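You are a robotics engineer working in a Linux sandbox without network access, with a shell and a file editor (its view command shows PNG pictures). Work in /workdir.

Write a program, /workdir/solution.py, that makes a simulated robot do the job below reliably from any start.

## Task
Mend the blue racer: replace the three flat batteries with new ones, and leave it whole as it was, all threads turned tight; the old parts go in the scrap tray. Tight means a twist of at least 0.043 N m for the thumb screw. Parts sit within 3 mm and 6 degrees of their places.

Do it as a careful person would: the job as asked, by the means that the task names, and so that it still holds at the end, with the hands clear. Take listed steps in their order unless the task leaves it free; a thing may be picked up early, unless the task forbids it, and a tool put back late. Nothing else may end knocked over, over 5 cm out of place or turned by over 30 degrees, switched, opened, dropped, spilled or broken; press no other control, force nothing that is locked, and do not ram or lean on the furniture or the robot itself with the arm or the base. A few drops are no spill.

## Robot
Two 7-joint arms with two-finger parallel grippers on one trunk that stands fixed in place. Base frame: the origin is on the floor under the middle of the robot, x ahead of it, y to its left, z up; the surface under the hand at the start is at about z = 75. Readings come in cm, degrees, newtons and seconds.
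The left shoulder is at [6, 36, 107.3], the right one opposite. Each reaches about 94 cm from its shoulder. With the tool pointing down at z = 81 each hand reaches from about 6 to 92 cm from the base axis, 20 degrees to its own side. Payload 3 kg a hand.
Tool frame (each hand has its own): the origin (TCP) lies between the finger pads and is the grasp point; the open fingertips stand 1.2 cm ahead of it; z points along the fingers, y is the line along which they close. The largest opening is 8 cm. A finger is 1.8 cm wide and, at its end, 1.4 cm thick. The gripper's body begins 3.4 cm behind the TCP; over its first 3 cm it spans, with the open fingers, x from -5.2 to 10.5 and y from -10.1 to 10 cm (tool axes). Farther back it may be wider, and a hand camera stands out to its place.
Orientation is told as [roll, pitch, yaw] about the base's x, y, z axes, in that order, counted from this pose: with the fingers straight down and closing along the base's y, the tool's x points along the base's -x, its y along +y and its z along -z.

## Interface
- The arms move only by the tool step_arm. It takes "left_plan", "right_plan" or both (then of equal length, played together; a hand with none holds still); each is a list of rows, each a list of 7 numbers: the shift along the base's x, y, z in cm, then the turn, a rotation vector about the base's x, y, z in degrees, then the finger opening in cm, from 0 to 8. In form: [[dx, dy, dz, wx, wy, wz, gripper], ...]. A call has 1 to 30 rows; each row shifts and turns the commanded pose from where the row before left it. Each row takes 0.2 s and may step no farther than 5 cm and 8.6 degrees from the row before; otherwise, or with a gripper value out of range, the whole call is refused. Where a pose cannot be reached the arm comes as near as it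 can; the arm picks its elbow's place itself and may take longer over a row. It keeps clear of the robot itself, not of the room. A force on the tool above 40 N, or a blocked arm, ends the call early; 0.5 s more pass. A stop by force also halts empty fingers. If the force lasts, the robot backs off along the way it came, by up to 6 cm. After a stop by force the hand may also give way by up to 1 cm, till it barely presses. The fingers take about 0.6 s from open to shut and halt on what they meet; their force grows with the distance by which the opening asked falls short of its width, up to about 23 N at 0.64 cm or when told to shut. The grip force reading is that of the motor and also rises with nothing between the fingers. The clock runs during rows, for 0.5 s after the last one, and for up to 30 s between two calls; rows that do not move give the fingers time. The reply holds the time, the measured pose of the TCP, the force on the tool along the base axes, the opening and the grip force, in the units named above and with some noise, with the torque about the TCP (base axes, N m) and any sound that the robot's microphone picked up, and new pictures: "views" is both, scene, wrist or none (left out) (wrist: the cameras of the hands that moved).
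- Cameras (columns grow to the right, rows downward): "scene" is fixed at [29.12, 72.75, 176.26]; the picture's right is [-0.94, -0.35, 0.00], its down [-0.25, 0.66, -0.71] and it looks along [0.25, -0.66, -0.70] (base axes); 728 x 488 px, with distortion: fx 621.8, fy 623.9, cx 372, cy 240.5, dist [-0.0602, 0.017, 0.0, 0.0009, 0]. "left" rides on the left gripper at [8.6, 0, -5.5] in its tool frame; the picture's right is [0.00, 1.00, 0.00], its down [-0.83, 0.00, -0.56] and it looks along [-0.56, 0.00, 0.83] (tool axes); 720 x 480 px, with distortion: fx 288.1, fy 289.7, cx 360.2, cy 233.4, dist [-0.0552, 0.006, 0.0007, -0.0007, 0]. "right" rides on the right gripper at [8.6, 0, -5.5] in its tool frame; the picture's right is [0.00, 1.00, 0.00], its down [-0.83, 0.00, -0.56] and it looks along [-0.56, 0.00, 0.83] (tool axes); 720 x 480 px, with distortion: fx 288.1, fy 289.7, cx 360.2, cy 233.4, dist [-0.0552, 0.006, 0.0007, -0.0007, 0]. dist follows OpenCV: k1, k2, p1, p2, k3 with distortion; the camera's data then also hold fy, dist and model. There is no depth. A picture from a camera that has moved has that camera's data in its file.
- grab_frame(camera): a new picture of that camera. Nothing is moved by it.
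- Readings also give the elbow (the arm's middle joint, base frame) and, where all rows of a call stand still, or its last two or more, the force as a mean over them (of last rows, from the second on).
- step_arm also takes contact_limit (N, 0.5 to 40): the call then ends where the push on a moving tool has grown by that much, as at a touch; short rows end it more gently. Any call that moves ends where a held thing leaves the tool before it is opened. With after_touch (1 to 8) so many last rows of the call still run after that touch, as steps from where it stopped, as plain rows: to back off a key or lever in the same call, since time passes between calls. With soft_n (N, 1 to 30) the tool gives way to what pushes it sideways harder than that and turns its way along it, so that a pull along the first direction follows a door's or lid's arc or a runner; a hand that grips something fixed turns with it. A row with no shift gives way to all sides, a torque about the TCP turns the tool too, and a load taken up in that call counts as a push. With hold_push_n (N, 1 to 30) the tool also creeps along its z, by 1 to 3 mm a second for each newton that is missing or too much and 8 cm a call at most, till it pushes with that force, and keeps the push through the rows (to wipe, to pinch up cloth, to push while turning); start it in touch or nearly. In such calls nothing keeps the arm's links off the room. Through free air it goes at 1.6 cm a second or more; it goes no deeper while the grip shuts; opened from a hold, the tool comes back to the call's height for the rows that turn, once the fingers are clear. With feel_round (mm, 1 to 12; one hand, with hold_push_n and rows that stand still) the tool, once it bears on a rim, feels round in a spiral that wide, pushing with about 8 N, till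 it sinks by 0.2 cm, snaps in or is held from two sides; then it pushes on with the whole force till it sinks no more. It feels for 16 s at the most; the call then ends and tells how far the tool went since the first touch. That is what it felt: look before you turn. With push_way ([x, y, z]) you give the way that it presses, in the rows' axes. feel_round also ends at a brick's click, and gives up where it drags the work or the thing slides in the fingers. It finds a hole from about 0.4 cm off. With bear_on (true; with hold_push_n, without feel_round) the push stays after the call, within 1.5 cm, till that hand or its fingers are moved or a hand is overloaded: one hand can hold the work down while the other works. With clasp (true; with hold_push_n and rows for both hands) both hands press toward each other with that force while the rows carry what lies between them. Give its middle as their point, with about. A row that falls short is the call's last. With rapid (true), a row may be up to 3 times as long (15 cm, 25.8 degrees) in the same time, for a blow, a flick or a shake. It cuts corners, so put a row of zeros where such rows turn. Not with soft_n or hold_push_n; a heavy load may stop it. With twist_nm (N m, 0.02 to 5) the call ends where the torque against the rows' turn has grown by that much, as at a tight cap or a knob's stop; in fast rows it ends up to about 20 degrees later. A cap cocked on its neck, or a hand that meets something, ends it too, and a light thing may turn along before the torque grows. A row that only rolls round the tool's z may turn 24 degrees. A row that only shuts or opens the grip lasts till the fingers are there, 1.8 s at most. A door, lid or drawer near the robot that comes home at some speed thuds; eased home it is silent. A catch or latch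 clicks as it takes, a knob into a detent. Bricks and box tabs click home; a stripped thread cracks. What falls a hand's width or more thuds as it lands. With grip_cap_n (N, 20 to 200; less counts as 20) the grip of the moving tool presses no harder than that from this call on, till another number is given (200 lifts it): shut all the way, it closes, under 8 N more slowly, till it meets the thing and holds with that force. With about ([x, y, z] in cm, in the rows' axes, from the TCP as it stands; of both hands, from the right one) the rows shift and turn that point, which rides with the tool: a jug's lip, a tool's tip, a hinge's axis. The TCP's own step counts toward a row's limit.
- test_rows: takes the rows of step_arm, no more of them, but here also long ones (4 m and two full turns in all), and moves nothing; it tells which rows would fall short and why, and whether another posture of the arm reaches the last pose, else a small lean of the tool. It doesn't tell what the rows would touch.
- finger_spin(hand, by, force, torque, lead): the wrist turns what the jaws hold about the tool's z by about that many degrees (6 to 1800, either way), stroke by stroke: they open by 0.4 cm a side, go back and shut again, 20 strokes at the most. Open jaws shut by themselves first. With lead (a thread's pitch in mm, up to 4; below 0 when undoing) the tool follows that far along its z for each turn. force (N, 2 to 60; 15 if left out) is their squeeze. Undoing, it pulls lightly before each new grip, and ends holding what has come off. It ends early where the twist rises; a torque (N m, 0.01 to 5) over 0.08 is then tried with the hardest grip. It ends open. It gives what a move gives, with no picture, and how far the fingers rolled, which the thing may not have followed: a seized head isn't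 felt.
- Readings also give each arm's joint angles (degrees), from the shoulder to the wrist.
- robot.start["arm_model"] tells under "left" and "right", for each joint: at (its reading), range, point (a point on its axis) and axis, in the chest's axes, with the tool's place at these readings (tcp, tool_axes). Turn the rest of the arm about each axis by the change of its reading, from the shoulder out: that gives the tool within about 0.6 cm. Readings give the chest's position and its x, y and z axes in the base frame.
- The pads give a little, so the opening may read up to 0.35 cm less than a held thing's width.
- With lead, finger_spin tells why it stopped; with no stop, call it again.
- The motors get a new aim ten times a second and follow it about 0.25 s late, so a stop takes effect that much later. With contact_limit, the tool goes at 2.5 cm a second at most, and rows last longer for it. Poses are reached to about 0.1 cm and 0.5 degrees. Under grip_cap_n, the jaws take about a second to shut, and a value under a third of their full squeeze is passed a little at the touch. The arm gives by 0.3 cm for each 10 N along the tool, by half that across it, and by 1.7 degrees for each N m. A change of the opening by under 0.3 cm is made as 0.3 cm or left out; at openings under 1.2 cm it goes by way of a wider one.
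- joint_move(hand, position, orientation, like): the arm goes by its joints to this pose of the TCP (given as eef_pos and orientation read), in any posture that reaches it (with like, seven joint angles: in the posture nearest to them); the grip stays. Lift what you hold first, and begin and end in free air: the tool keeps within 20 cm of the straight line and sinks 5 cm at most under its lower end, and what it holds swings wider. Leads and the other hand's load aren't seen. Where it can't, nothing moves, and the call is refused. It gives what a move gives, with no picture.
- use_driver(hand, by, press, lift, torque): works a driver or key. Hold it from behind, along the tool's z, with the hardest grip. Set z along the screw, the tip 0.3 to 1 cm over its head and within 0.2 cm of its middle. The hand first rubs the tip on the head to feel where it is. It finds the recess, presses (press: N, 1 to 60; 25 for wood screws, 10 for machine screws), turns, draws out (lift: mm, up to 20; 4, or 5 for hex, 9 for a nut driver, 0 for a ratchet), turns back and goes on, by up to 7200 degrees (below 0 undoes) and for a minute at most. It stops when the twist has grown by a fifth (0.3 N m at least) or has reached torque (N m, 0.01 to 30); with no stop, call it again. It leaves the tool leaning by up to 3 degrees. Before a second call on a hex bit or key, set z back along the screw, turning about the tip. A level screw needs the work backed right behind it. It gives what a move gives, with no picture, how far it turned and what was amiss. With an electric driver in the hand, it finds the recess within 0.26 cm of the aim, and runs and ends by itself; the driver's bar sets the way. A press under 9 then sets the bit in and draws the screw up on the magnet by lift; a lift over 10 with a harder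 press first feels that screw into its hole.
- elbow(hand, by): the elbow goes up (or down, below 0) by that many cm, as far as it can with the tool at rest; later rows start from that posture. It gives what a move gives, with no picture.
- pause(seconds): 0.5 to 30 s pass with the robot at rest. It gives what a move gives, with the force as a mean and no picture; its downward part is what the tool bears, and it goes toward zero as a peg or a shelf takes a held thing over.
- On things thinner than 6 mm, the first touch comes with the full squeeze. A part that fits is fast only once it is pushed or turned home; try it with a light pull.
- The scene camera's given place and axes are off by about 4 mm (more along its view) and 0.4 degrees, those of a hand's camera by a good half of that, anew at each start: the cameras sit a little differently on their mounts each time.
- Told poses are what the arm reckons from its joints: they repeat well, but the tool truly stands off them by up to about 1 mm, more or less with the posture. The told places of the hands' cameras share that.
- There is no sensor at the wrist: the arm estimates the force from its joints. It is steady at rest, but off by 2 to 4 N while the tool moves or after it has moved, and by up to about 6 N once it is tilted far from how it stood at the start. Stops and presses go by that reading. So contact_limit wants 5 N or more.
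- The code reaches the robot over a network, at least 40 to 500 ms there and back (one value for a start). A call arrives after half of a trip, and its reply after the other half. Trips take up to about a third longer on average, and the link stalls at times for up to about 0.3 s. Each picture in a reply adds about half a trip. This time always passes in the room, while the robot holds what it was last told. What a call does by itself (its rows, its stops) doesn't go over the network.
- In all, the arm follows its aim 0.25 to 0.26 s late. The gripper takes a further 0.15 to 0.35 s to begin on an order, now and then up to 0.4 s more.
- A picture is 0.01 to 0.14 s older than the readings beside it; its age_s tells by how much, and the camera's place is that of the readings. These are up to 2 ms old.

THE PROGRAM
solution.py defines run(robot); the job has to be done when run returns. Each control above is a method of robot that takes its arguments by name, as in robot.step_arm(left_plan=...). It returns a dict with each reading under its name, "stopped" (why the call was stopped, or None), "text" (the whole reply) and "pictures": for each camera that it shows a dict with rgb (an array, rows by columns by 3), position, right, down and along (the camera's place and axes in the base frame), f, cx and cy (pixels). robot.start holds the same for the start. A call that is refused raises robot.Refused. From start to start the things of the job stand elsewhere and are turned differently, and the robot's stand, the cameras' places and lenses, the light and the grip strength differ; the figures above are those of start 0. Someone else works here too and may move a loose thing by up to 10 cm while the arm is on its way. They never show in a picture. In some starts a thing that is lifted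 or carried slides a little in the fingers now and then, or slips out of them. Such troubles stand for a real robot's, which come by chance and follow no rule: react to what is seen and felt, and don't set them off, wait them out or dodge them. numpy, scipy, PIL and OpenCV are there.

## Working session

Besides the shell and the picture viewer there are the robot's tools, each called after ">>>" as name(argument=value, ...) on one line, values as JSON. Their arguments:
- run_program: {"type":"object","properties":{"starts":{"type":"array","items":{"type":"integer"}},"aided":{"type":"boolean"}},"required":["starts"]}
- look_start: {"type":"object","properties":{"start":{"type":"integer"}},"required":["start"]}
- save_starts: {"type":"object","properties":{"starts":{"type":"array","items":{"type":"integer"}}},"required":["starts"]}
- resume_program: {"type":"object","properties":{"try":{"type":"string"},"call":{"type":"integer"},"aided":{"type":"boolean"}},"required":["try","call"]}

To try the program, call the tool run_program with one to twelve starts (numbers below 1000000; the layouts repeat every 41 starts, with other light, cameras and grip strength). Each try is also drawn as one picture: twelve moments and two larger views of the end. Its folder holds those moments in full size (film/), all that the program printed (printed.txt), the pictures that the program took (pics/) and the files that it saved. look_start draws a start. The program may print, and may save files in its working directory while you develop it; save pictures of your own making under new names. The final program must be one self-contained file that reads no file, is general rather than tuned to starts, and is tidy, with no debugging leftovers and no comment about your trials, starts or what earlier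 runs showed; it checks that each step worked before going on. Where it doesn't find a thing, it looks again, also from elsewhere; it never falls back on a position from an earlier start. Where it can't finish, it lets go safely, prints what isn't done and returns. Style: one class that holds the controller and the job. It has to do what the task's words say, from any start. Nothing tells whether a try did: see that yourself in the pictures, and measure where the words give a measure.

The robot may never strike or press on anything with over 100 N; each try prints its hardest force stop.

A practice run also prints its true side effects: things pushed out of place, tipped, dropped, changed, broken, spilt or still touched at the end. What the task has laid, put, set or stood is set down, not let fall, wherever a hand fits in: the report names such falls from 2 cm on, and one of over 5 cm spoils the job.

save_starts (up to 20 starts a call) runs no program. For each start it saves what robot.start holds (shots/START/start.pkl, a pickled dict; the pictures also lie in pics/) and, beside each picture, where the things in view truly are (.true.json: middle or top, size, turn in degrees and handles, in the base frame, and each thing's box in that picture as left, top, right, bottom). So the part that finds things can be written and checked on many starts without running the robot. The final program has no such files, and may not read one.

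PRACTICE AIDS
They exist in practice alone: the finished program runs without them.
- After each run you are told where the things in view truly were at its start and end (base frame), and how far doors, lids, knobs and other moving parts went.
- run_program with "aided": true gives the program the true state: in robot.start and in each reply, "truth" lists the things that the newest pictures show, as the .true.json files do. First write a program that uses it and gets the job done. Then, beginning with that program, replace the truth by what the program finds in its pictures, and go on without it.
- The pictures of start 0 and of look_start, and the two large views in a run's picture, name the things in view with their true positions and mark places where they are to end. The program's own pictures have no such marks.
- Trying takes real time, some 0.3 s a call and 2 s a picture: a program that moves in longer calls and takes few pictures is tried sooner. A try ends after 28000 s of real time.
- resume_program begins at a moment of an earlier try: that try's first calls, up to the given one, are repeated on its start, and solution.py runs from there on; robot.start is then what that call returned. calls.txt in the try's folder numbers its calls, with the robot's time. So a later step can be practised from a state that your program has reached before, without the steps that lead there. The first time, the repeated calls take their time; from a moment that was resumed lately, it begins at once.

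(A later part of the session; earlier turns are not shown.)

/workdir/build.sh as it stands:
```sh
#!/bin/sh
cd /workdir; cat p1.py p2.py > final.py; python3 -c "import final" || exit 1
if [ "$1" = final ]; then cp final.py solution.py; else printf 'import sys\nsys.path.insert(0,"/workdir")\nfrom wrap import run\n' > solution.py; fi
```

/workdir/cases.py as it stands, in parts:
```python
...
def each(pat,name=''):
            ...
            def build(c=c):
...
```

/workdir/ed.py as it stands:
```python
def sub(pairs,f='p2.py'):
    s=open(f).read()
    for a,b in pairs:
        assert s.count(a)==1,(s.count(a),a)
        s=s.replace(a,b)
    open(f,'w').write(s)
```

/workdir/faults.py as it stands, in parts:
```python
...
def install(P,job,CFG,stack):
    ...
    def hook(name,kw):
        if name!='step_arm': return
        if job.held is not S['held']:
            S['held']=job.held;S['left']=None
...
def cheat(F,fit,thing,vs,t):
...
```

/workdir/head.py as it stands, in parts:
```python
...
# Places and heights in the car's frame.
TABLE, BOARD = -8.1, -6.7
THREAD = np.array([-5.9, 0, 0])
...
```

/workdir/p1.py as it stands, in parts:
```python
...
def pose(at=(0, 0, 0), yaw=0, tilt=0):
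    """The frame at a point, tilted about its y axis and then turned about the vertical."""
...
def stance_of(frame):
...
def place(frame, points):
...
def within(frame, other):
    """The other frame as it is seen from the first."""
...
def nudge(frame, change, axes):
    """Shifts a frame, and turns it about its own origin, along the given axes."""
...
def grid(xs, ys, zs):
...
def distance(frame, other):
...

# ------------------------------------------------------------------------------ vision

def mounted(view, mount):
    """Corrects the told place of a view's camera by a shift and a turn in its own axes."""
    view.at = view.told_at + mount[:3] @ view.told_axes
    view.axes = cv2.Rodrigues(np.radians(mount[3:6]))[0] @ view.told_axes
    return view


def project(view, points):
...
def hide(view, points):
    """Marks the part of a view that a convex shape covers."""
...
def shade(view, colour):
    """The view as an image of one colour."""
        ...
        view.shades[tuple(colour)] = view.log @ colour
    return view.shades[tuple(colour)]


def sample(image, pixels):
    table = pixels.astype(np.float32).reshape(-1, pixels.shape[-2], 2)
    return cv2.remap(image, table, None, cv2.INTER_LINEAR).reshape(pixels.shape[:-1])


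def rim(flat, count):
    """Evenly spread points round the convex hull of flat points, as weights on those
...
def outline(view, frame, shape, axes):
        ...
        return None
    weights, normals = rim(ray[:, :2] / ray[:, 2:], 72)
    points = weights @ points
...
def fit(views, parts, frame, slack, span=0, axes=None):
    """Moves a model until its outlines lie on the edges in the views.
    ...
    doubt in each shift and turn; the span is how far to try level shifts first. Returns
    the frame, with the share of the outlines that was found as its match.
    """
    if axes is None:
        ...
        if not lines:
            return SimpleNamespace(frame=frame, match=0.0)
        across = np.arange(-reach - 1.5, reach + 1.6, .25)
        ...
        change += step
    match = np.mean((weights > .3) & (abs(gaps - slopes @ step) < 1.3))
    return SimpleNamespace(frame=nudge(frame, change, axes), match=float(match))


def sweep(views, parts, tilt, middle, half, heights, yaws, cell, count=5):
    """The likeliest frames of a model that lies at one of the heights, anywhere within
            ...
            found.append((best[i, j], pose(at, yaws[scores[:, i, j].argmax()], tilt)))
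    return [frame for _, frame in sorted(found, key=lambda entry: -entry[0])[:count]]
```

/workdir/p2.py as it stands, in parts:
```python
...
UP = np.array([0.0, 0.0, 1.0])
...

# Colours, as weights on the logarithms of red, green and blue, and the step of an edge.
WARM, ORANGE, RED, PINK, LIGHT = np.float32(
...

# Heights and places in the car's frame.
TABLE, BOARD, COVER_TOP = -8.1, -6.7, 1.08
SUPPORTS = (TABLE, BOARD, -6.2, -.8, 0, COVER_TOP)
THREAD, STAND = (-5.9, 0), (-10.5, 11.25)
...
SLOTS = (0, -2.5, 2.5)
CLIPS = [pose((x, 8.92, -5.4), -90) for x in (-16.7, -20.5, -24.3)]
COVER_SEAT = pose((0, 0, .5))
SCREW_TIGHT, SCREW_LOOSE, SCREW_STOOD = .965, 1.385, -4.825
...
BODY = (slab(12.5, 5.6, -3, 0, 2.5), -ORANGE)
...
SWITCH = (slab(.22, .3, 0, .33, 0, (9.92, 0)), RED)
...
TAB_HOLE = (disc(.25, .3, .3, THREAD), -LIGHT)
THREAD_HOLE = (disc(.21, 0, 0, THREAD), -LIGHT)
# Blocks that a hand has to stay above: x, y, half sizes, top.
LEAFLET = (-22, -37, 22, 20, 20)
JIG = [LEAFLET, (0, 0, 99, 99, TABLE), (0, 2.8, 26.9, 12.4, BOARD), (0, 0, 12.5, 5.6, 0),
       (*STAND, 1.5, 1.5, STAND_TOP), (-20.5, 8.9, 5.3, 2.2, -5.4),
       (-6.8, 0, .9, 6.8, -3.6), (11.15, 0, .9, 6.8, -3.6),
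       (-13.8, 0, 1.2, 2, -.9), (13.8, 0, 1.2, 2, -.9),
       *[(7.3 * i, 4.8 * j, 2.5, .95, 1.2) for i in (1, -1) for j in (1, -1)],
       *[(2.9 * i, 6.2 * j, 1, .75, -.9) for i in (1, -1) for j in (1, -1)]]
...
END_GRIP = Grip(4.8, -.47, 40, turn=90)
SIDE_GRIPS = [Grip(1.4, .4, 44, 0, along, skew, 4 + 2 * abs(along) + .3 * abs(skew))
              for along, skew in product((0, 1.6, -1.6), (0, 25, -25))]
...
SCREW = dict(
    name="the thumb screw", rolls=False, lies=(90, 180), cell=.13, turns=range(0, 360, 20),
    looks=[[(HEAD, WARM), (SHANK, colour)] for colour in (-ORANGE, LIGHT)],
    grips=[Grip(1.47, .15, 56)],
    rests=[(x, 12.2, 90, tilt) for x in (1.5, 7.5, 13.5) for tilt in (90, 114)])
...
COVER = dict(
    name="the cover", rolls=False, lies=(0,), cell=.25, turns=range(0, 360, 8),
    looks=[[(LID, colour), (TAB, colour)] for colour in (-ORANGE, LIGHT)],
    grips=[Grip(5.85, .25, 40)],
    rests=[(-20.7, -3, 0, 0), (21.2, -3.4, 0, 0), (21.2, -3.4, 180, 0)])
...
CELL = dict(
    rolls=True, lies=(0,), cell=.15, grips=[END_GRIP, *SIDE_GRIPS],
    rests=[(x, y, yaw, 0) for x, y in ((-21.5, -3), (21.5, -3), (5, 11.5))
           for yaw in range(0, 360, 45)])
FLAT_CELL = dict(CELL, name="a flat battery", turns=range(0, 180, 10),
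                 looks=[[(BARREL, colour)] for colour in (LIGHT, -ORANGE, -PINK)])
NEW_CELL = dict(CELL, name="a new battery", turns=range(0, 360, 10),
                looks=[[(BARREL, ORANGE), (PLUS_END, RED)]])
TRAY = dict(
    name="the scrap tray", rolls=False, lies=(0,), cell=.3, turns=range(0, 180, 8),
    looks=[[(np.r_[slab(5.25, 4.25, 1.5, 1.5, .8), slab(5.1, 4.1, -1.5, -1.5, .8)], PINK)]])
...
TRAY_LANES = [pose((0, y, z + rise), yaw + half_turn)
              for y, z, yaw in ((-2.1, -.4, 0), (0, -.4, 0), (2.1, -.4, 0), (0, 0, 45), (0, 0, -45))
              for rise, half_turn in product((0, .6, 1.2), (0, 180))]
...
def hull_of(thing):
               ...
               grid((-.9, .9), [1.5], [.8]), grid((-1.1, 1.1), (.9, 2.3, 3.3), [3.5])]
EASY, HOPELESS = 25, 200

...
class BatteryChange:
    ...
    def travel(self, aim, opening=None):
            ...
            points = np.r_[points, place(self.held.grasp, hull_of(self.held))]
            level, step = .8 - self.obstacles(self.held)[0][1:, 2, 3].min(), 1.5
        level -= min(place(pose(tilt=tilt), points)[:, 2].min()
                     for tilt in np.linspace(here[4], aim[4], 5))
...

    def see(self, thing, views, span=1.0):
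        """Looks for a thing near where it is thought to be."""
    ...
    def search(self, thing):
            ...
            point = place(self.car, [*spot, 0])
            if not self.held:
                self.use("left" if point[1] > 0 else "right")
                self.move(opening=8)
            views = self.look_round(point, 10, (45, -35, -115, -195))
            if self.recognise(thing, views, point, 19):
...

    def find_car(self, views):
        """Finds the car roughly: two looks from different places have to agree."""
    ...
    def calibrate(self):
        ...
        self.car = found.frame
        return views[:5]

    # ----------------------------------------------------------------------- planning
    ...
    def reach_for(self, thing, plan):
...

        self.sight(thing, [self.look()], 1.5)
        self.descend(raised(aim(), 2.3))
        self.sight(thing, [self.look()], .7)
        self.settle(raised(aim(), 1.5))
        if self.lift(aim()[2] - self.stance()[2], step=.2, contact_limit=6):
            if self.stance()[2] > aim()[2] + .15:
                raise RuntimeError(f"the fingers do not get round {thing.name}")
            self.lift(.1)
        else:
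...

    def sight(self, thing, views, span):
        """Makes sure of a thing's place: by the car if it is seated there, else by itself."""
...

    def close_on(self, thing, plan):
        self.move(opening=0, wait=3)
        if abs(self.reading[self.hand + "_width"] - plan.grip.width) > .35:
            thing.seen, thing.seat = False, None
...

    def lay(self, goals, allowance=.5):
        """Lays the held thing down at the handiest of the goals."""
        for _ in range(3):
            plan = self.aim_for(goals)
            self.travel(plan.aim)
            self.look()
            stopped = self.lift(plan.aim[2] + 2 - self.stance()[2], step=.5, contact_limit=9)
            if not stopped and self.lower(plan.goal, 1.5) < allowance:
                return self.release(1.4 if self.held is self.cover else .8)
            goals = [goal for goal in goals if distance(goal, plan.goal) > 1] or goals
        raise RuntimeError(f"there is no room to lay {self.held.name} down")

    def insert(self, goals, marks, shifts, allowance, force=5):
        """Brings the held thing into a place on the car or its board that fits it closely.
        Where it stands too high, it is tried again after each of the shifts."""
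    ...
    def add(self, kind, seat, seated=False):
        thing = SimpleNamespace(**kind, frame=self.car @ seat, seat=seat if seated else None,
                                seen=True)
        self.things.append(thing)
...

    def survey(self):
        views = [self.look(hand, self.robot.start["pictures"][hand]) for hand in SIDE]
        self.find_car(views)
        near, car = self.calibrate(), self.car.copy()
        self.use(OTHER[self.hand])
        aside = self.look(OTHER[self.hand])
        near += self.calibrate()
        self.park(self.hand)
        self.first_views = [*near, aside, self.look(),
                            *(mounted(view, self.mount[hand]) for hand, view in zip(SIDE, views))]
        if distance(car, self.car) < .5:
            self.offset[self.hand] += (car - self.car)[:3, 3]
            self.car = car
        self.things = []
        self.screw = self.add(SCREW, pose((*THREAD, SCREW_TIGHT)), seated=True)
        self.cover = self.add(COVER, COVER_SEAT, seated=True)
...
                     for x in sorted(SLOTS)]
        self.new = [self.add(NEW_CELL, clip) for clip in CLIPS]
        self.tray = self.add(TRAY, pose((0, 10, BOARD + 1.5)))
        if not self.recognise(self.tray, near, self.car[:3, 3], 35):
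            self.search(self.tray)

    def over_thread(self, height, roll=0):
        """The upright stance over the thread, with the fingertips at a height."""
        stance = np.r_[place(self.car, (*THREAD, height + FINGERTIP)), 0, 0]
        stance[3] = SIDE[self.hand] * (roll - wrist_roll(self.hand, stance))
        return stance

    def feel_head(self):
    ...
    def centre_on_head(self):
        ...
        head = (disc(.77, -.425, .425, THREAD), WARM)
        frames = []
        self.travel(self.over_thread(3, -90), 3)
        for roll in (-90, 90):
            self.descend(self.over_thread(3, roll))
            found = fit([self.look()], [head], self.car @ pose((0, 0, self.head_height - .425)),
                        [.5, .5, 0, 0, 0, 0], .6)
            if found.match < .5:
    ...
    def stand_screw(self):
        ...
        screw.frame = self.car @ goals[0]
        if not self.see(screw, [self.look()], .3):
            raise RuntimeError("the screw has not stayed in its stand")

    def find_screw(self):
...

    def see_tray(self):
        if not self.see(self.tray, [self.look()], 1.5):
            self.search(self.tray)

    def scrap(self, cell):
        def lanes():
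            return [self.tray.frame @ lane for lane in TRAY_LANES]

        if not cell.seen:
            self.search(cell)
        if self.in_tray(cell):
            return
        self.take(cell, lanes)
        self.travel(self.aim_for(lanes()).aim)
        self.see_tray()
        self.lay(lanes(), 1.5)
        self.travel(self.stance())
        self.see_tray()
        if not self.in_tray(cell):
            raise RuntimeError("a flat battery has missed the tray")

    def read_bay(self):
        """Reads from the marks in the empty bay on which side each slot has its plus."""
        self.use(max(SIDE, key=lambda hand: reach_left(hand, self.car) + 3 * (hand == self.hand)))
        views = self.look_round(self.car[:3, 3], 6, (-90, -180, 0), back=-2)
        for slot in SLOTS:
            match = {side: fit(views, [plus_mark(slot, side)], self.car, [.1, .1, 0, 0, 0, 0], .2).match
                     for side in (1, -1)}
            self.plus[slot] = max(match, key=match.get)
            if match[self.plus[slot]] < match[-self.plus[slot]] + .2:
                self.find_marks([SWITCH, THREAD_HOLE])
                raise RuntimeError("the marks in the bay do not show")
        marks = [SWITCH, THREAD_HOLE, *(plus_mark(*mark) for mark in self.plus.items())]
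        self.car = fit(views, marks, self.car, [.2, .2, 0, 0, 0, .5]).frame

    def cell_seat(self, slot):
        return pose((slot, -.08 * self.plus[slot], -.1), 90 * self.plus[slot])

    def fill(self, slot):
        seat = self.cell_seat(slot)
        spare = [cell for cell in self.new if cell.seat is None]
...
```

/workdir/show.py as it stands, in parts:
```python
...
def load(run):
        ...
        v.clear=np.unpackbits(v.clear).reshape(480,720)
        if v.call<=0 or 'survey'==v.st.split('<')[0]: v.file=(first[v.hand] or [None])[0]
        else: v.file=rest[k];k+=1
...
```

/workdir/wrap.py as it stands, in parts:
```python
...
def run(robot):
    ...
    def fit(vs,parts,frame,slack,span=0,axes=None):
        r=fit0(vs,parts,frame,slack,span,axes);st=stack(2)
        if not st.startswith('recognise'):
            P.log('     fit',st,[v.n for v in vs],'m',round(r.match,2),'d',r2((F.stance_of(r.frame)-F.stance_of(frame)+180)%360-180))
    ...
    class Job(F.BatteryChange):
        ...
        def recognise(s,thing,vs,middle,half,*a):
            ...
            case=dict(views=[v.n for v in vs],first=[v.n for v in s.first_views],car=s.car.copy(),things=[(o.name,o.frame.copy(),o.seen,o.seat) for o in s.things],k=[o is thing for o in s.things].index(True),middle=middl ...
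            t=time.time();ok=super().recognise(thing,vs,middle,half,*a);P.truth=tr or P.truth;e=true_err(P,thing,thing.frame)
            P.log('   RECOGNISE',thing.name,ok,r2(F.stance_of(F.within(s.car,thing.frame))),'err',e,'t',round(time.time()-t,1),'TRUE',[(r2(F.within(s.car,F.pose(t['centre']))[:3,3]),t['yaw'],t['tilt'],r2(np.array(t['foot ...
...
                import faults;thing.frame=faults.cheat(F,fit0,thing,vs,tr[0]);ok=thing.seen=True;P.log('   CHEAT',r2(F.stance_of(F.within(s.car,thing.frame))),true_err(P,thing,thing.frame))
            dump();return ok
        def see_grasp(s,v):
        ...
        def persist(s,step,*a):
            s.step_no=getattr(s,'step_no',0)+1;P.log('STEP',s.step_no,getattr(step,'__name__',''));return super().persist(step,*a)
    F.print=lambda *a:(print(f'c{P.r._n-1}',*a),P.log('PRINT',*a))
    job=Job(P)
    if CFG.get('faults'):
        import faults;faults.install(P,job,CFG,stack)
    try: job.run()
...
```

View /workdir/v/a.png

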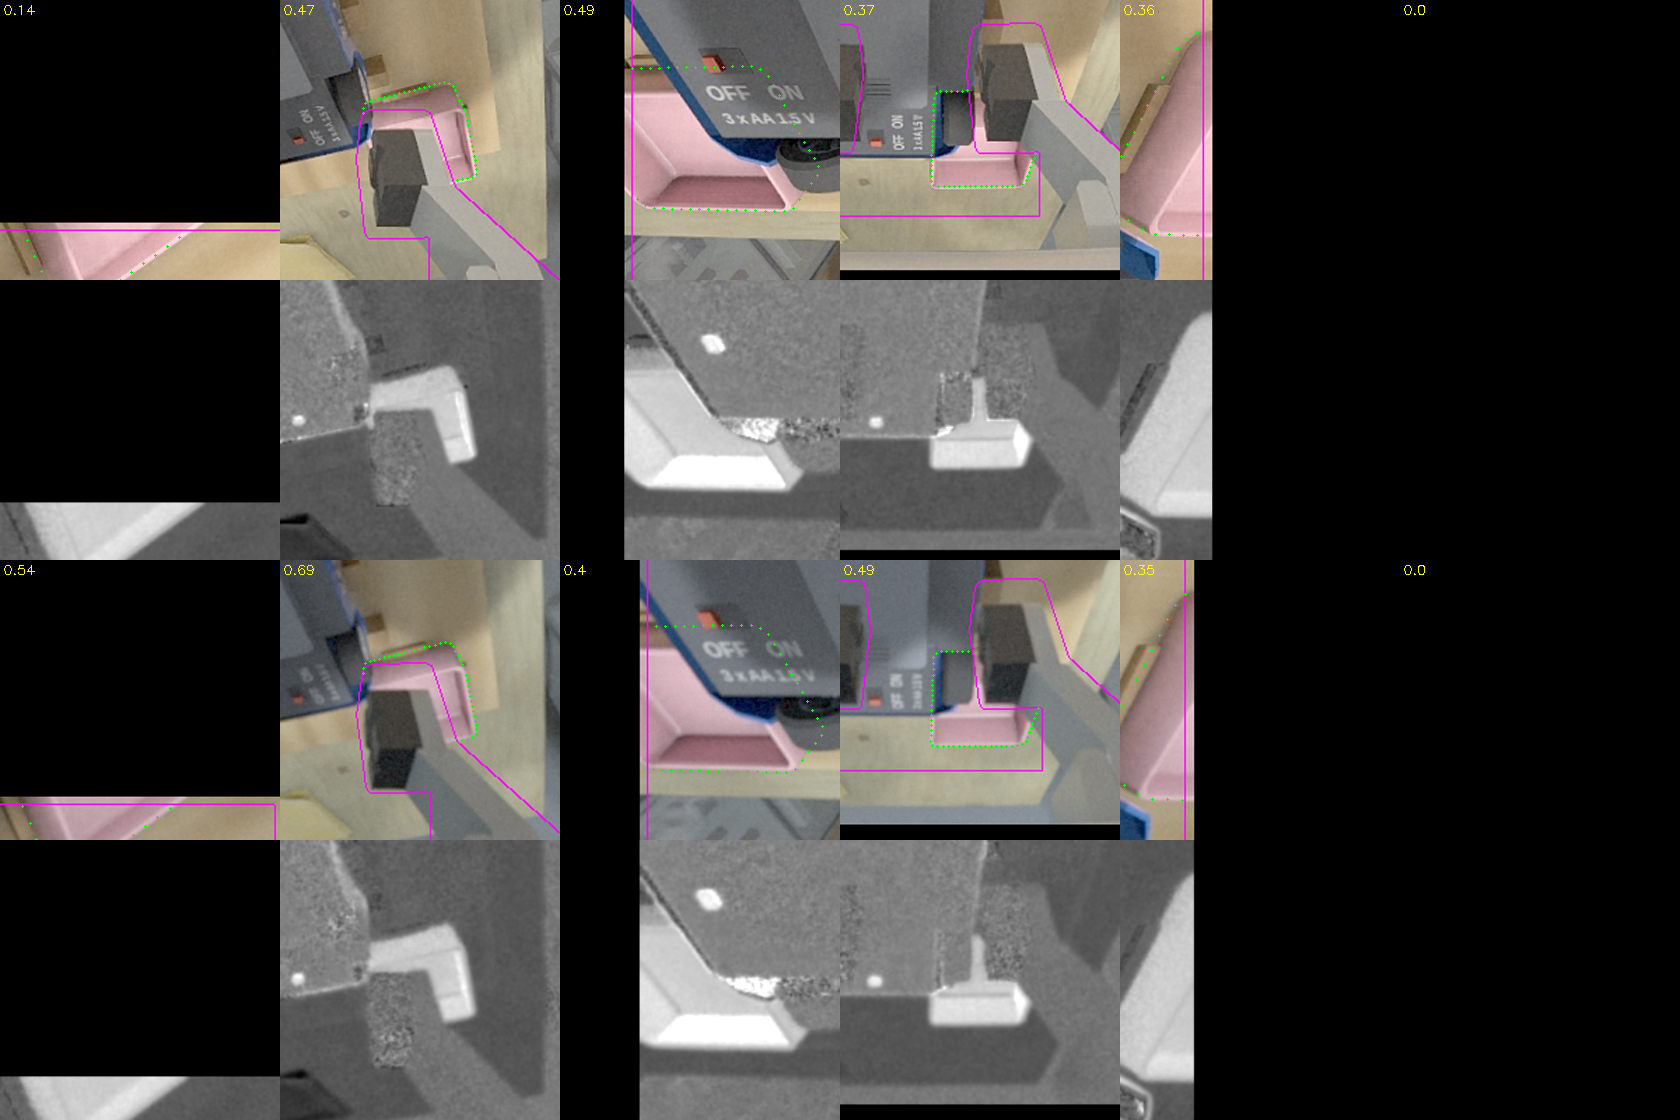

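```bash
cd /workdir && python3 - <<'E'
from ed import sub
sub([(" or 'survey'==v.st.split('<')[0]","")],'show.py')
sub([("""        if job.held is not S['held']:""","""        if 'unlatch' in stack(3): return
        if job.held is not S['held']:""")],'faults.py')
sub([
('''            return SimpleNamespace(frame=frame, match=0.0)''','''            return SimpleNamespace(frame=frame, match=0.0, support=0.0)'''),
('''    match = np.mean((weights > .3) & (abs(gaps - slopes @ step) < 1.3))
    return SimpleNamespace(frame=nudge(frame, change, axes), match=float(match))
''','''    hits = (weights > .3) & (abs(gaps - slopes @ step) < 1.3)
    return SimpleNamespace(frame=nudge(frame, change, axes), match=hits.mean(),
                           support=(hits - .35).sum() / RIM_POINTS / .65)


def band(views, frame, colour):
    """How much more of a colour a battery shows at its plus end than along its barrel."""
    points, steps = place(frame, grid(np.linspace(-2, 2, 13), (-.3, 0, .3), [.2])), []
    for view in views:
        pixels = project(view, points)
        if sample(view.clear, pixels)[15:].all():
            values = sample(shade(view, colour), pixels)
            steps.append(np.median(values[-6:]) - np.median(values[15:27]))
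    return np.median(steps) if steps else 0
'''),
('ray[:, 2:], 72)','ray[:, 2:], RIM_POINTS)'),
('''    the frame, with the share of the outlines that was found as its match.
''','''    the frame, the share of the outlines in sight that was found (its match), and how many
    whole outlines that is worth (its support).
'''),
('''# ------------------------------------------------------------------------------ vision
''','''# ------------------------------------------------------------------------------ vision

# Colours, as weights on the logarithms of red, green and blue, and the step of an edge.
WARM, ORANGE, RED, PINK, LIGHT = np.float32(
    [[.5, .5, -1], [1, 0, -1], [1, -1, 0], [1, -2, 1], [.33, .34, .33]])
CONTRAST = 0.2
RIM_POINTS = 72

'''),
('''    return view.shades[tuple(colour)]
''','''    return view.shades[tuple(colour)]


def without(view, points):
    """A copy of a view in which a convex shape hides what lies behind it."""
    masked = SimpleNamespace(**{**vars(view), "clear": view.clear.copy()})
    hide(masked, points)
    return masked
'''),
('def sweep(views, parts, tilt, middle, half, heights, yaws, cell, count=5):','def sweep(views, parts, tilt, middle, half, heights, yaws, cell, count):'),
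('''    return [frame for _, frame in sorted(found, key=lambda entry: -entry[0])[:count]]
''','''    frames = []
    for _, frame in sorted(found, key=lambda entry: -entry[0]):
        if all(distance(frame, other) > 9 * cell for other in frames):
            frames.append(frame)
    return frames[:count]
'''),
],'p1.py')
s=open('p2.py').read()
def between(a,b,new):
    global s
    i=s.index(a);j=s.index(b,i);s=s[:i]+new+s[j:]
between('# Colours, as weights','# Heights and places','')
between('    def see(self, thing, views, span=1.0):','    def find_car(','''    def beside_car(self, views, height):
        """The views, less what the car hides of things at a height."""
        if height > self.car[2, 3] - 3:
            return views
        return [without(view, place(self.car, BODY[0])) for view in views]

    def see(self, thing, views, span):
        """Looks for a thing near where it is thought to be."""
        turn = 0 if thing is self.screw and self.is_upright() else 6
        views = self.beside_car(views, thing.frame[2, 3])
        found = max((fit(views, parts[:2 if turn and thing is not self.cover else 1], thing.frame,
                         [.6, .6, .03, 0, 0, turn], span) for parts in thing.looks),
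                    key=lambda each: each.match)
        thing.seen = found.match > .5 and self.has_room(thing, found.frame)
        if thing.seen:
            thing.frame = found.frame
        return thing.seen

    def is_upright(self):
        return self.screw.frame[2, 2] > .9

    def has_room(self, thing, frame):
        """Tells whether a thing could lie there, beside the others and on the jig."""
        x, y, z = within(self.car, frame)[:3, 3]
        floor = -1 if abs(x) < 11.5 and abs(y) < 5 and z > -4 else TABLE
        if abs(x) < 26.9 and abs(y - 2.8) < 12.4:
            floor = max(floor, BOARD)
        return z > floor + .2 and not any(
            other.seen and other is not thing and other is not self.tray
            and other.name == thing.name and distance(other.frame, frame) < 1.1
            for other in self.things)

    def sightings(self, thing, views, middle, half):
        """The frames at which the outline of a thing shows about the middle."""
        areas = [(middle, half, LOW_SUPPORTS)]
        if abs(middle - self.car[:3, 3])[:2].max() < half + 8 and thing is not self.tray:
            areas.append((self.car[:3, 3], 13, HIGH_SUPPORTS))
        for (middle, half, supports), parts, tilt in product(areas, thing.looks, thing.lies):
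            heights = self.car[2, 3] + height_at_rest(thing, tilt) + np.array(supports)
            masked = self.beside_car(views, heights[0])
            for frame in sweep(masked, parts[:1], tilt, middle, half, heights, thing.turns,
                               thing.cell, 8):
                found = max((fit(masked, parts[:1], frame @ pose(tilt=lean),
                                 [.5, .5, .5, 0 if thing.rolls else 5, 8, 8], .4)
                             for lean in thing.leans), key=lambda each: each.support)
                if found.support > .3 and self.has_room(thing, found.frame):
                    yield masked, parts, found.frame

    def rate(self, thing, views, parts, frame):
        """How sure it is that the thing lies at a frame, and that this is no part of the
        place which has looked like it from the start."""
        def supports(some):
            return sorted(fit([view], parts[:1], frame, [.05] * 3 + [0] * 3).support
                          for view in some)

        score = np.mean(supports(views)[-3:])
        if thing.rolls:
            score += .4 * np.clip(band(views, frame, thing.band) / .4, -1, 1) - .3
        elif len(parts) > 1:
            score += .3 * fit(views, parts[1:], frame, [.1, .1, .1, 0, 0, 0]).match - .1
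        if all(distance(other.home, frame) > 2 for other in self.things if other.name == thing.name):
            before = self.beside_car(self.first_views, frame[2, 3])
            score -= max(np.mean(supports(before)[-2:]) - .2, 0) if thing is not self.tray else 0
        return score

    def recognise(self, thing, views, middle, half):
        """Looks for a thing anywhere about the middle, on whatever it may lie."""
        best = SimpleNamespace(score=.3, frame=None)
        for masked, parts, frame in self.sightings(thing, views, middle, half):
            for half_turn in (0, 180):
                turned = frame @ pose(yaw=half_turn)
                score = self.rate(thing, masked, parts, turned)
                if score > best.score:
                    best = SimpleNamespace(score=score, frame=turned)
        thing.seen = best.frame is not None
        if thing.seen:
            thing.frame = best.frame
        return thing.seen

    def search(self, thing):
        """Looks from all sides where the thing was last, and then all over the table."""
        last = np.clip(within(self.car, thing.frame)[:2, 3], (-28, -4), (28, 16))
        spots = sorted(product((-44, -22, 0, 22, 44), (-5, 16)),
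                       key=lambda spot: np.hypot(*(spot - last)))
        for spot in [last, *spots]:
            point = place(self.car, [*spot, 0])
            self.use("left" if point[1] > 0 else "right")
            self.move(opening=8)
            views = self.look_round(point, 10, (60, -20, -100, -180))
            if self.recognise(thing, views, point, 19):
                return
        raise LookupError(f"{thing.name} is nowhere to be seen")

''')
open('p2.py','w').write(s)
sub([
('SUPPORTS = (TABLE, BOARD, -6.2, -.8, 0, COVER_TOP)','LOW_SUPPORTS, HIGH_SUPPORTS = (TABLE, -7.4, BOARD, -6.1, -5.4), (-.8, 0, .6, 1.2)'),
('TABLE, BOARD, COVER_TOP = -8.1, -6.7, 1.08','TABLE, BOARD = -8.1, -6.7'),
('rolls=False, lies=(90, 180), cell=.13,','rolls=False, lies=(90, 180), leans=(0,), cell=.13,'),
('name="the cover", rolls=False, lies=(0,), cell=.25,','name="the cover", rolls=False, lies=(0,), leans=(0, 15, -15), cell=.25,'),
('rolls=True, lies=(0,), cell=.15, grips=[END_GRIP, *SIDE_GRIPS],','rolls=True, lies=(0,), leans=(0, 20, -20, 42, -42), cell=.15, turns=range(0, 180, 10),\n    grips=[END_GRIP, *SIDE_GRIPS],'),
('''name="a flat battery", turns=range(0, 180, 10),''','''name="a flat battery", band=LIGHT,'''),
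('''name="a new battery", turns=range(0, 360, 10),''','''name="a new battery", band=RED,'''),
('name="the scrap tray", rolls=False, lies=(0,), cell=.3,','name="the scrap tray", rolls=False, lies=(0,), leans=(0,), cell=.3,'),
('''        thing = SimpleNamespace(**kind, frame=self.car @ seat, seat=seat if seated else None,
                                seen=True)''','''        thing = SimpleNamespace(**kind, frame=self.car @ seat, home=self.car @ seat,
                                seat=seat if seated else None, seen=True)'''),
])
E
./build.sh; cat > t9.py <<'E'
import sys,cases,show,final as F,numpy as np,time,pickle
seen=set()
for tag,c,build,*_ in cases.each(sys.argv[1],sys.argv[2]):
    key=(tag.split(':')[0],str([np.round(t['centre']) for t in c['truth']]),str(np.round(c['middle']/8)))
    if key in seen: continue
    seen.add(key);j,t,vs=build();t0=time.time();L=[];r0=j.rate
    def rate(th,v,parts,fr):
        s=r0(th,v,parts,fr);L.append((s,cases.err(F.SimpleNamespace(name=t.name,frame=fr),c),fr,F.band(v,fr,t.band) if t.rolls else 0));return s
    j.rate=rate;ok=j.recognise(t,vs,c['middle'],c['half']);L.sort(key=lambda x:-x[0])
    f=lambda x:f"s{x[0]:.2f} e{x[1]:.2f} b{x[3]:.2f} {np.round(F.stance_of(F.within(j.car,x[2]))).astype(int).tolist()}"
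    good=[x for x in L if x[1]<.8];bad=[x for x in L if x[1]>=.8]
    print(tag[:3]+tag[9:],t.name.split()[1],'OK ' if ok and cases.err(t,c)<.8 else 'FP ' if ok else 'no ',f(good[0]) if good else ('true',[np.round(F.within(j.car,F.pose(x['centre']))[:3,3]).tolist() for x in c['truth']]),'| bad',f(bad[0]) if bad else '',f'{time.time()-t0:.0f}s',flush=True)
E
python3 t9.py '031*' battery
```

```text
0311:1 flat OK  s0.84 e0.10 b0.42 [0, 0, 0, 92, -5] | bad s0.44 e17.89 b0.30 [-12, 12, -6, 150, 39] 8s
0311:2 new no  ('true', [[-9.0, 4.0, -6.0]]) | bad s0.12 e10.33 b0.00 [-3, 0, 1, 91, -1] 3s
03113:1 flat FP  s0.27 e0.04 b0.05 [13, 5, -6, 87, -1] | bad s0.43 e2.59 b0.42 [13, 2, -6, -88, -2] 8s
0312:6 flat OK  s0.69 e0.44 b0.45 [-3, 0, 0, -87, 7] | bad s0.14 e9.72 b0.29 [-12, 0, 0, -90, -1] 7s
0312:7 flat OK  s0.94 e0.17 b0.59 [10, 2, 1, -128, 0] | bad s-0.07 e19.24 b0.09 [-9, 6, 1, 81, -3] 7s
0312:8 new OK  s0.85 e0.25 b0.74 [-11, 8, -6, -7, 0] | bad s0.62 e0.95 b0.62 [-11, 8, -5, -2, -20] 2s
0312:9 new OK  s1.03 e0.16 b0.79 [-21, 9, -5, -90, -1] | bad s0.08 e22.56 b0.00 [-1, 0, 1, -51, 20] 2s
0317:1 flat OK  s0.53 e0.24 b0.54 [23, 6, -5, 178, -1] | bad s0.20 e33.03 b0.35 [-10, 9, 0, -72, -2] 7s
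0317:3 flat OK  s0.63 e0.25 b0.46 [23, 5, -5, 176, -7] | bad s0.32 e0.82 b0.43 [23, 5, -6, -177, 16] 8s
0317:4 new OK  s0.77 e0.11 b0.74 [-6, 2, 1, 43, -1] | bad s-0.16 e4.72 b0.00 [-11, 1, 0, -89, -3] 4s
0317:5 new OK  s0.70 e0.23 b0.83 [-3, 1, 0, -120, 12] | bad s-0.16 e20.66 b-0.00 [-18, 13, -6, 0, 1] 4s
```

```bash
cd /workdir && python3 - <<'E'
from ed import sub
s=open('p2.py').read()
def between(a,b,new):
    global s
    i=s.index(a);j=s.index(b,i);s=s[:i]+new+s[j:]
between('    def recognise(self','    def find_car(','''    def recognise(self, thing, views, middle, half):
        """The likeliest frame of a thing anywhere about the middle, with its score."""
        best = SimpleNamespace(score=0, frame=None)
        for masked, parts, frame in self.sightings(thing, views, middle, half):
            for turned in (frame, frame @ pose(yaw=180)):
                score = self.rate(thing, masked, parts, turned)
                if score > best.score:
                    best = SimpleNamespace(score=score, frame=turned)
        return best

    def look_over(self, thing, spot, half):
        """Looks for a thing from all sides of a spot, given in the car's frame."""
        point = place(self.car, [*np.clip(spot, (-45, -5), (45, 16)), 0])
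        self.use("left" if point[1] > 0 else "right")
        self.move(opening=8)
        views = self.look_round(point, 10, (60, -20, -100, -180))
        return self.recognise(thing, views, place(self.car, [*spot, 0]), half)

    def search(self, thing):
        """Looks where the thing was last, and then all over the table."""
        last, best = within(self.car, thing.frame)[:2, 3], SimpleNamespace(score=0)
        spots = sorted(product((-44, -22, 0, 22, 44), (-5, 16)),
                       key=lambda spot: np.hypot(*(spot - last)))
        for spot in [last, *spots]:
            found = self.look_over(thing, spot, 19)
            if found.score > DOUBTFUL:
                there = within(self.car, found.frame)[:2, 3]
                if found.score < SURE or np.hypot(*(there - spot)) > 9:
                    found = self.look_over(thing, there, 7)
            best = max(best, found, key=lambda each: each.score)
            if best.score > SURE:
                break
        if best.score < DOUBTFUL:
            raise LookupError(f"{thing.name} is nowhere to be seen")
        thing.settled = distance(best.frame, thing.frame) < .7
        thing.frame, thing.seen = best.frame, True

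''')
between('    def sight(self','    def close_on(','''    def sight(self, thing, span):
        """Makes sure of a thing's place: by the car if it is seated there, else by itself.
        One that a search has just found again in its place need not show from here."""
        views = [self.look()]
        if thing.seat is None:
            thing.seen = self.see(thing, views, span) or thing.settled
            if not thing.seen:
                raise RuntimeError(f"{thing.name} is not where it was")
        elif thing is self.cover or not self.see(thing, views, .3):
            marks = [SWITCH, TAB_HOLE if thing is self.cover else THREAD_HOLE]
            found = fit(views, marks, self.car, [.3, .3, 0, 0, 0, 0], .6)
            if found.match > .5 and distance(found.frame, self.car) > .3:
                self.car = found.frame
            thing.frame = self.car @ thing.seat

''')
between('    def lay(self','    def insert(','''    def lay(self, goals, allowance=.5):
        """Lays the held thing down at the handiest of the goals."""
        lowest = min(goal[2, 3] for goal in goals)
        for _ in range(3):
            plan = self.aim_for(goals)
            self.travel(plan.aim)
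            self.look()
            stopped = self.lift(plan.aim[2] + 2 - self.stance()[2], step=.5, contact_limit=9)
            if not stopped and self.lower(plan.goal, 1.5) + plan.goal[2, 3] < lowest + allowance:
                return self.release(1.4 if self.held is self.cover else .8)
            goals = [goal for goal in goals if distance(goal, plan.goal) > 1.5] or goals
        raise RuntimeError(f"there is no room to lay {self.held.name} down")

''')
between('    def survey(self):','    def over_thread(','''    def survey(self):
        """Finds the car, calibrates both hands on it, and takes stock of the board."""
        starts = {hand: self.look(hand, self.robot.start["pictures"][hand]) for hand in SIDE}
        self.find_car(list(starts.values()))
        views, first = [], None
        for hand in (self.hand, OTHER[self.hand]):
            self.use(hand)
            views += self.calibrate()
            first = self.car.copy() if first is None else first
            if distance(first, self.car) < .5:
                self.offset[hand] += (first - self.car)[:3, 3]
                self.car = first.copy()
            self.move(opening=8)
            views += self.look_round(place(self.car, (16 * SIDE[hand], 9, 0)), 14, (-20, -120))
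            self.park(hand)
            views += [self.look(), mounted(starts[hand], self.mount[hand])]
        self.first_views, self.things = views, []
        self.screw = self.add(SCREW, pose((*THREAD, SCREW_TIGHT)), seated=True)
        self.cover = self.add(COVER, COVER_SEAT, seated=True)
        self.flat = [self.add(FLAT_CELL, pose((x, 0, -.1), 90), seated=True) for x in sorted(SLOTS)]
        self.new = [self.add(NEW_CELL, clip) for clip in CLIPS]
        self.tray = self.add(TRAY, pose((0, 10, BOARD + 1.5)))
        found = self.recognise(self.tray, views, self.car[:3, 3], 35)
        if found.score > SURE:
            self.tray.frame = found.frame
        else:
            self.search(self.tray)

''')
between('    def see_tray(self):','    def read_bay(','''    def see_tray(self):
        if not self.see(self.tray, [self.look()], 1.5):
            self.find_tray()

    def find_tray(self):
        """Looks for the tray anew, having first laid down what the hand holds."""
        if self.held:
            self.tray.seen = False
            raise RuntimeError("the scrap tray is not where it was")
        self.search(self.tray)

    def count_scrap(self):
        """Finds anew those batteries that show in the tray."""
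        out = [cell for cell in self.flat if cell.seat is None]
        for cell in out:
            cell.seen = False
        self.move(opening=8)
        views = self.look_round(self.tray.frame[:3, 3], 13, (60, -20, -100, -180), back=-3)
        for cell in out:
            found = self.recognise(cell, views, self.tray.frame[:3, 3], 6)
            if found.score > DOUBTFUL:
                cell.frame, cell.seen = found.frame, True

    def scrap(self, cell):
        def lanes():
            return [self.tray.frame @ lane for lane in TRAY_LANES]

        if not self.tray.seen:
            self.search(self.tray)
        if not cell.seen:
            self.count_scrap()
        if not cell.seen:
            self.search(cell)
        if self.in_tray(cell):
            return
        self.take(cell, lanes)
        self.travel(self.aim_for(lanes()).aim)
        self.see_tray()
        self.lay(lanes(), 1.6)
        self.travel(self.stance())
        self.see_tray()
        self.see(cell, [self.look()], .6)
        if not self.in_tray(cell):
            cell.seen = False
            raise RuntimeError("a flat battery has missed the tray")

''')
open('p2.py','w').write(s)
sub([
('''        thing.seen = found.match > .5 and self.has_room(thing, found.frame)
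        if thing.seen:
            thing.frame = found.frame
        return thing.seen
''','''        if found.match < .5 or not self.has_room(thing, found.frame):
            return False
        thing.frame = found.frame
        return True
'''),
('self.sight(thing, [self.look()], 1.5)','self.sight(thing, 1.5)'),('self.sight(thing, [self.look()], .7)','self.sight(thing, .7)'),
('seated else None, seen=True)','seated else None, seen=True, settled=False)'),
('''        self.move(opening=0, wait=3)
''','''        thing.settled = False
        self.move(opening=0, wait=3)
'''),
('''            if self.stance()[2] > aim()[2] + .15:
''','''            if self.stance()[2] > aim()[2] + .15:
                thing.seen, thing.settled = thing.seat is not None, False
'''),
('''        if not self.see(screw, [self.look()], .3):
''','''        if not self.see(screw, [self.look()], .3):
            screw.seen = False
'''),
('''            score -= max(np.mean(supports(before)[-2:]) - .2, 0) if thing is not self.tray else 0
        return score
''','''            score -= max(np.mean(supports(before)[-2:]) - .2, 0)
        return score - .08 * sum(np.hypot(*(miss[:2] - frame[:2, 3])) < 3 for miss in self.misses)
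'''),
('''        if all(distance(other.home, frame) > 2 for other in self.things if other.name == thing.name):
''','''        homes = [other.home for other in self.things if other.name == thing.name]
        if thing is not self.tray and all(distance(home, frame) > 2 for home in homes):
'''),
('EASY, HOPELESS = 25, 200','''# Costs of a grip, and scores of a sighting.
EASY, HOPELESS = 25, 110
DOUBTFUL, SURE = .15, .55'''),
('''LEAFLET = (-22, -37, 22, 20, 20)
JIG = [LEAFLET, (0, 0, 99, 99, TABLE), (0, 2.8, 26.9, 12.4, BOARD), (0, 0, 12.5, 5.6, 0),
''','''LEAFLET = [(-22, -25, 22, 12.5 - 1.5 * k, top) for k, top in enumerate((-4, 0, 4, 20))]
JIG = [(0, 0, 99, 99, TABLE), (0, 2.8, 26.9, 12.4, BOARD), (0, 0, 12.5, 5.6, 0), *LEAFLET,
'''),
('2.5, .95, 1.2) for','2.5, .95, WHEEL_TOP) for'),
('TABLE, BOARD = -8.1, -6.7','TABLE, BOARD, WHEEL_TOP = -8.1, -6.7, 1.2'),
('''            level, step = .8 - self.obstacles(self.held)[0][1:, 2, 3].min(), 1.5
''','''            tops = [place(thing.frame, hull_of(thing))[:, 2].max() for thing in self.things
                    if thing.seen and thing is not self.held]
            level, step = max(self.car[2, 3] + WHEEL_TOP, *tops) + .8, 1.5
'''),
('''        return views[:5]
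''','''        return views[:3]
'''),
('''        if not self.see(self.tray, [self.look()], 1.5):
            self.find_tray()

    def find_tray(self):
        """Looks for the tray anew, having first laid down what the hand holds."""
        if self.held:
            self.tray.seen = False
            raise RuntimeError("the scrap tray is not where it was")
        self.search(self.tray)
''','''        if not self.see(self.tray, [self.look()], 1.5):
            self.search(self.tray)
'''),
('''        self.use("left" if point[1] > 0 else "right")
        self.move(opening=8)
        views = self.look_round(point, 10,''','''        if not self.held:
            self.use("left" if point[1] > 0 else "right")
            self.move(opening=8)
        views = self.look_round(point, 10,'''),
('        if not self.tray.seen:\n            self.search(self.tray)\n',''),
])
sub([
("""t=time.time();ok=super().recognise(thing,vs,middle,half,*a);P.truth=tr or P.truth;e=true_err(P,thing,thing.frame)
            P.log('   RECOGNISE',thing.name,ok,r2(F.stance_of(F.within(s.car,thing.frame))),'err',e,'t',round(time.time()-t,1),'TRUE',[(r2(F.within(s.car,F.pose(t['centre']))[:3,3]),t['yaw'],t['tilt'],r2(np.array(t['foot_top_z'])-s.car[2,3])) for t in tr])
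""","""ok=super().recognise(thing,vs,middle,half,*a);P.truth=tr or P.truth;e=ok.score and true_err(P,thing,ok.frame)
            P.log('   RECOGNISE',thing.name,half,f'{ok.score:.2f}',ok.score and np.round(F.stance_of(F.within(s.car,ok.frame))).astype(int).tolist(),'err',e and e[0],*(['TRUE',[np.round(F.within(s.car,F.pose(t['centre']))[:3,3]).astype(int).tolist() for t in tr]] if not e or np.linalg.norm(e[0])>.5 else []))
"""),
("""            if CFG.get('cheat') and tr and thing is not s.tray and (not ok or np.linalg.norm(e[0])>.5) and np.abs(np.array(tr[0]['centre'])-middle)[:2].max()<half:
                import faults;thing.frame=faults.cheat(F,fit0,thing,vs,tr[0]);ok=thing.seen=True;P.log('   CHEAT',r2(F.stance_of(F.within(s.car,thing.frame))),true_err(P,thing,thing.frame))
""",""),
("""P.log('STEP',s.step_no,getattr(step,'__name__',''));return super().persist(step,*a)""",
"""P.log('STEP',s.step_no,getattr(step,'__name__',''))
            try: return super().persist(step,*a)
            except LookupError as e:
                if not CFG.get('go_on') or s.step_no in(1,2,3,4,12,13): raise
                F.print('GAVE UP',e);s.clear_hand()"""),
("if not st.startswith('recognise'):","if not st.startswith(('sightings','supports','rate')):"),
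("F.print=lambda *a:(print(f'c{P.r._n-1}',*a),P.log('PRINT',*a))","F.print=lambda *a:(print(f'c{P.r._n-1}',' '.join(map(str,a))[:60]) if not CFG.get('faults') or 'GAVE' in a[0:1] or 'mended' in str(a) or 'Stopped' in str(a) else 0,P.log('PRINT',f'c{P.r._n-1}',' '.join(map(str,a))[:70]))"),
],'wrap.py')
E
sed -i "s/'GAVE' in a\[0:1\]/'GAVE' in str(a)/" wrap.py
./build.sh; python3 t8.py | head -3; cat > fs.sh <<'E'
#!/bin/sh
for d in runs/$1; do echo "== $d"; grep -E "FAULT|RECOGNISE|PRINT|PLAN|Error" $d/log.txt | grep -vE "cost [0-4]\.[0-9] \([0-9]+, 0, 0\)|left the fingers" | sed 's/ battery//; s/  */ /g; s/RECOGNISE/REC/; s/PRINT //; s/, /,/g; s/ the / /g; s/ a / /g;s/\(\.[0-9]\)[0-9],/\1,/g' | cut -c1-110 | uniq | head -${2:-45}; done
E
chmod +x fs.sh; echo '{"go_on":true,"faults":{"seed":3,"p":{"screw":0.0,"cover":0.9,"flat":0.9,"new":0.9}}}' > cfg.json
```

```text
63.3 12 l0 l0@21 | l3(-0,0.0,45) l10(-0,0.8,0) l0(-2,0.8,0) | l1 l0 l0 | l0@0 l9
63.3 -8 r0 r0@-21 | r0 r1 r3t0/-24 | r1 r0 r0 | r0@0 r0
63.3 -3 r0 r0@-21 | r1 r1 r3t0/24 | r1 r0 r0 | r0@0 r0
```

>>> run_program(starts=[7,13], aided=true)

```text
start 7: the program ran to its end; ended at 5422 s after 2536 calls; force stops 0; side effects: rally flat0 was dropped, not set down; picture: runs/032_start7/film.png
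truly, at the start (base frame, cm): fresh battery middle [54.3, -14.7, 77.7], turned -90.0 degrees; fresh battery middle [54.3, -18.5, 77.7], turned -90.0 degrees; fresh battery middle [54.3, -22.3, 77.7], turned -90.0 degrees; cell cover middle [63.3, 1.1, 83.6], turned -90.0 degrees; thumb screw middle [63.3, -3.9, 83.5], turned -90.0 degrees; rally scrap top [55.5, 22.7, 76.8], turned -90.0 degrees; blue racer middle [63.3, 1.8, 80.5], turned -90.0 degrees; scrap tray middle [55.5, 22.7, 77.9], turned -90.0 degrees; battery job board middle [60.5, 2.0, 78.6], turned -90.0 degrees; screwdriver middle [79.2, 26.3, 75.8], turned -70.0 degrees; test button middle [85.0, 12.0, 77.0], slid to -0.0 (shut 0.0, open 0.3); blue racer leaflet middle [86.0, -20.7, 88.3], turned -89.0 degrees; battery tester middle [89.0, 12.0, 76.5], turned -90.0 degrees
truly, at the end (base frame, cm): fresh battery middle [55.4, -10.4, 77.1], turned 100.0 degrees; fresh battery middle [63.3, 2.0, 83.0], turned 89.0 degrees; fresh battery middle [58.4, -11.4, 77.1], turned -72.0 degrees; cell cover middle [68.1, -13.3, 80.2], turned -50.0 degrees; thumb screw middle [52.0, -8.4, 77.7], turned -49.0 degrees; flat battery middle [58.3, 15.9, 77.1], turned 89.0 degrees; flat battery middle [56.9, 14.5, 77.1], turned 90.0 degrees; flat battery middle [52.6, 22.4, 77.8], turned 161.0 degrees; rally scrap top [55.9, 22.4, 77.3], turned -98.0 degrees; scrap tray middle [55.8, 22.4, 78.4], turned -98.0 degrees; duster middle [79.0, 48.0, 75.3], its own corners [[70.4, 54.5, 75.1], [70.4, 53.9, 75.3], [70.8, 54.0, 75.4], [71.2, 54.3, 75.6]], 27% lying open
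truly, parts that move: test button slides from 0 (shut) to 3 (open) mm: -0 at the start, -0 to -0 on the way, -0 at the end; tester spring slides from 0 (shut) to 3 (open) mm: -0 at the start, -0 to -0 on the way, -0 at the end; tester needle turns from 0 (shut) to 85 (open) degrees: 0 at the start, 0 to 0 on the way, 0 at the end; charger switch slides from 0 (shut) to 14 (open) mm: 0 at the start, 0 to 0 on the way, 0 at the end; green box lid turns from 0 (shut) to 115 (open) degrees: -0 at the start, -0 to -0 on the way, -0 at the end
c465 GAVE UP a step keeps going wrong
c544 GAVE UP a step keeps going wrong
c1241 GAVE UP a step keeps going wrong
c2213 GAVE UP a step keeps going wrong
c2531 Stopped: the cover is nowhere to be seen. Not done: put the 
t 5422.2 MB 400

start 13: the program ran to its end; ended at 1761 s after 940 calls; force stops 0; side effects: none; picture: runs/032_start13/film.png
truly, at the start (base frame, cm): fresh battery middle [69.3, -24.7, 77.7], turned -90.0 degrees; fresh battery middle [69.3, -28.5, 77.7], turned -90.0 degrees; fresh battery middle [69.3, -32.3, 77.7], turned -90.0 degrees; cell cover middle [78.3, -8.9, 83.6], turned -90.0 degrees; thumb screw middle [78.3, -13.9, 83.5], turned -90.0 degrees; rally scrap top [70.5, 12.7, 76.8], turned -90.0 degrees; scrap tray middle [70.5, 12.7, 77.9], turned -90.0 degrees; blue racer middle [78.3, -8.2, 80.5], turned -90.0 degrees; battery job board middle [75.5, -8.0, 78.6], turned -90.0 degrees
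truly, at the end (base frame, cm): cell cover middle [78.4, -8.6, 83.6], turned -90.0 degrees; thumb screw middle [78.4, -13.6, 83.5], turned -21.0 degrees; flat battery middle [72.5, 13.1, 77.5], turned 180.0 degrees; flat battery middle [70.4, 13.1, 77.5], turned 180.0 degrees; flat battery middle [68.5, 13.1, 77.5], turned -1.0 degrees; rally scrap top [70.5, 13.1, 76.8], turned -90.0 degrees
truly, parts that move: test button slides from 0 (shut) to 3 (open) mm: -0 at the start, -0 to -0 on the way, -0 at the end; tester spring slides from 0 (shut) to 3 (open) mm: -0 at the start, -0 to -0 on the way, -0 at the end; tester needle turns from 0 (shut) to 85 (open) degrees: 0 at the start, 0 to 0 on the way, 0 at the end; charger switch slides from 0 (shut) to 14 (open) mm: 0 at the start, 0 to 0 on the way, 0 at the end; green box lid turns from 0 (shut) to 115 (open) degrees: -0 at the start, -0 to -0 on the way, -0 at the end
c938 The racer is mended.
t 1761.3 MB 340
```

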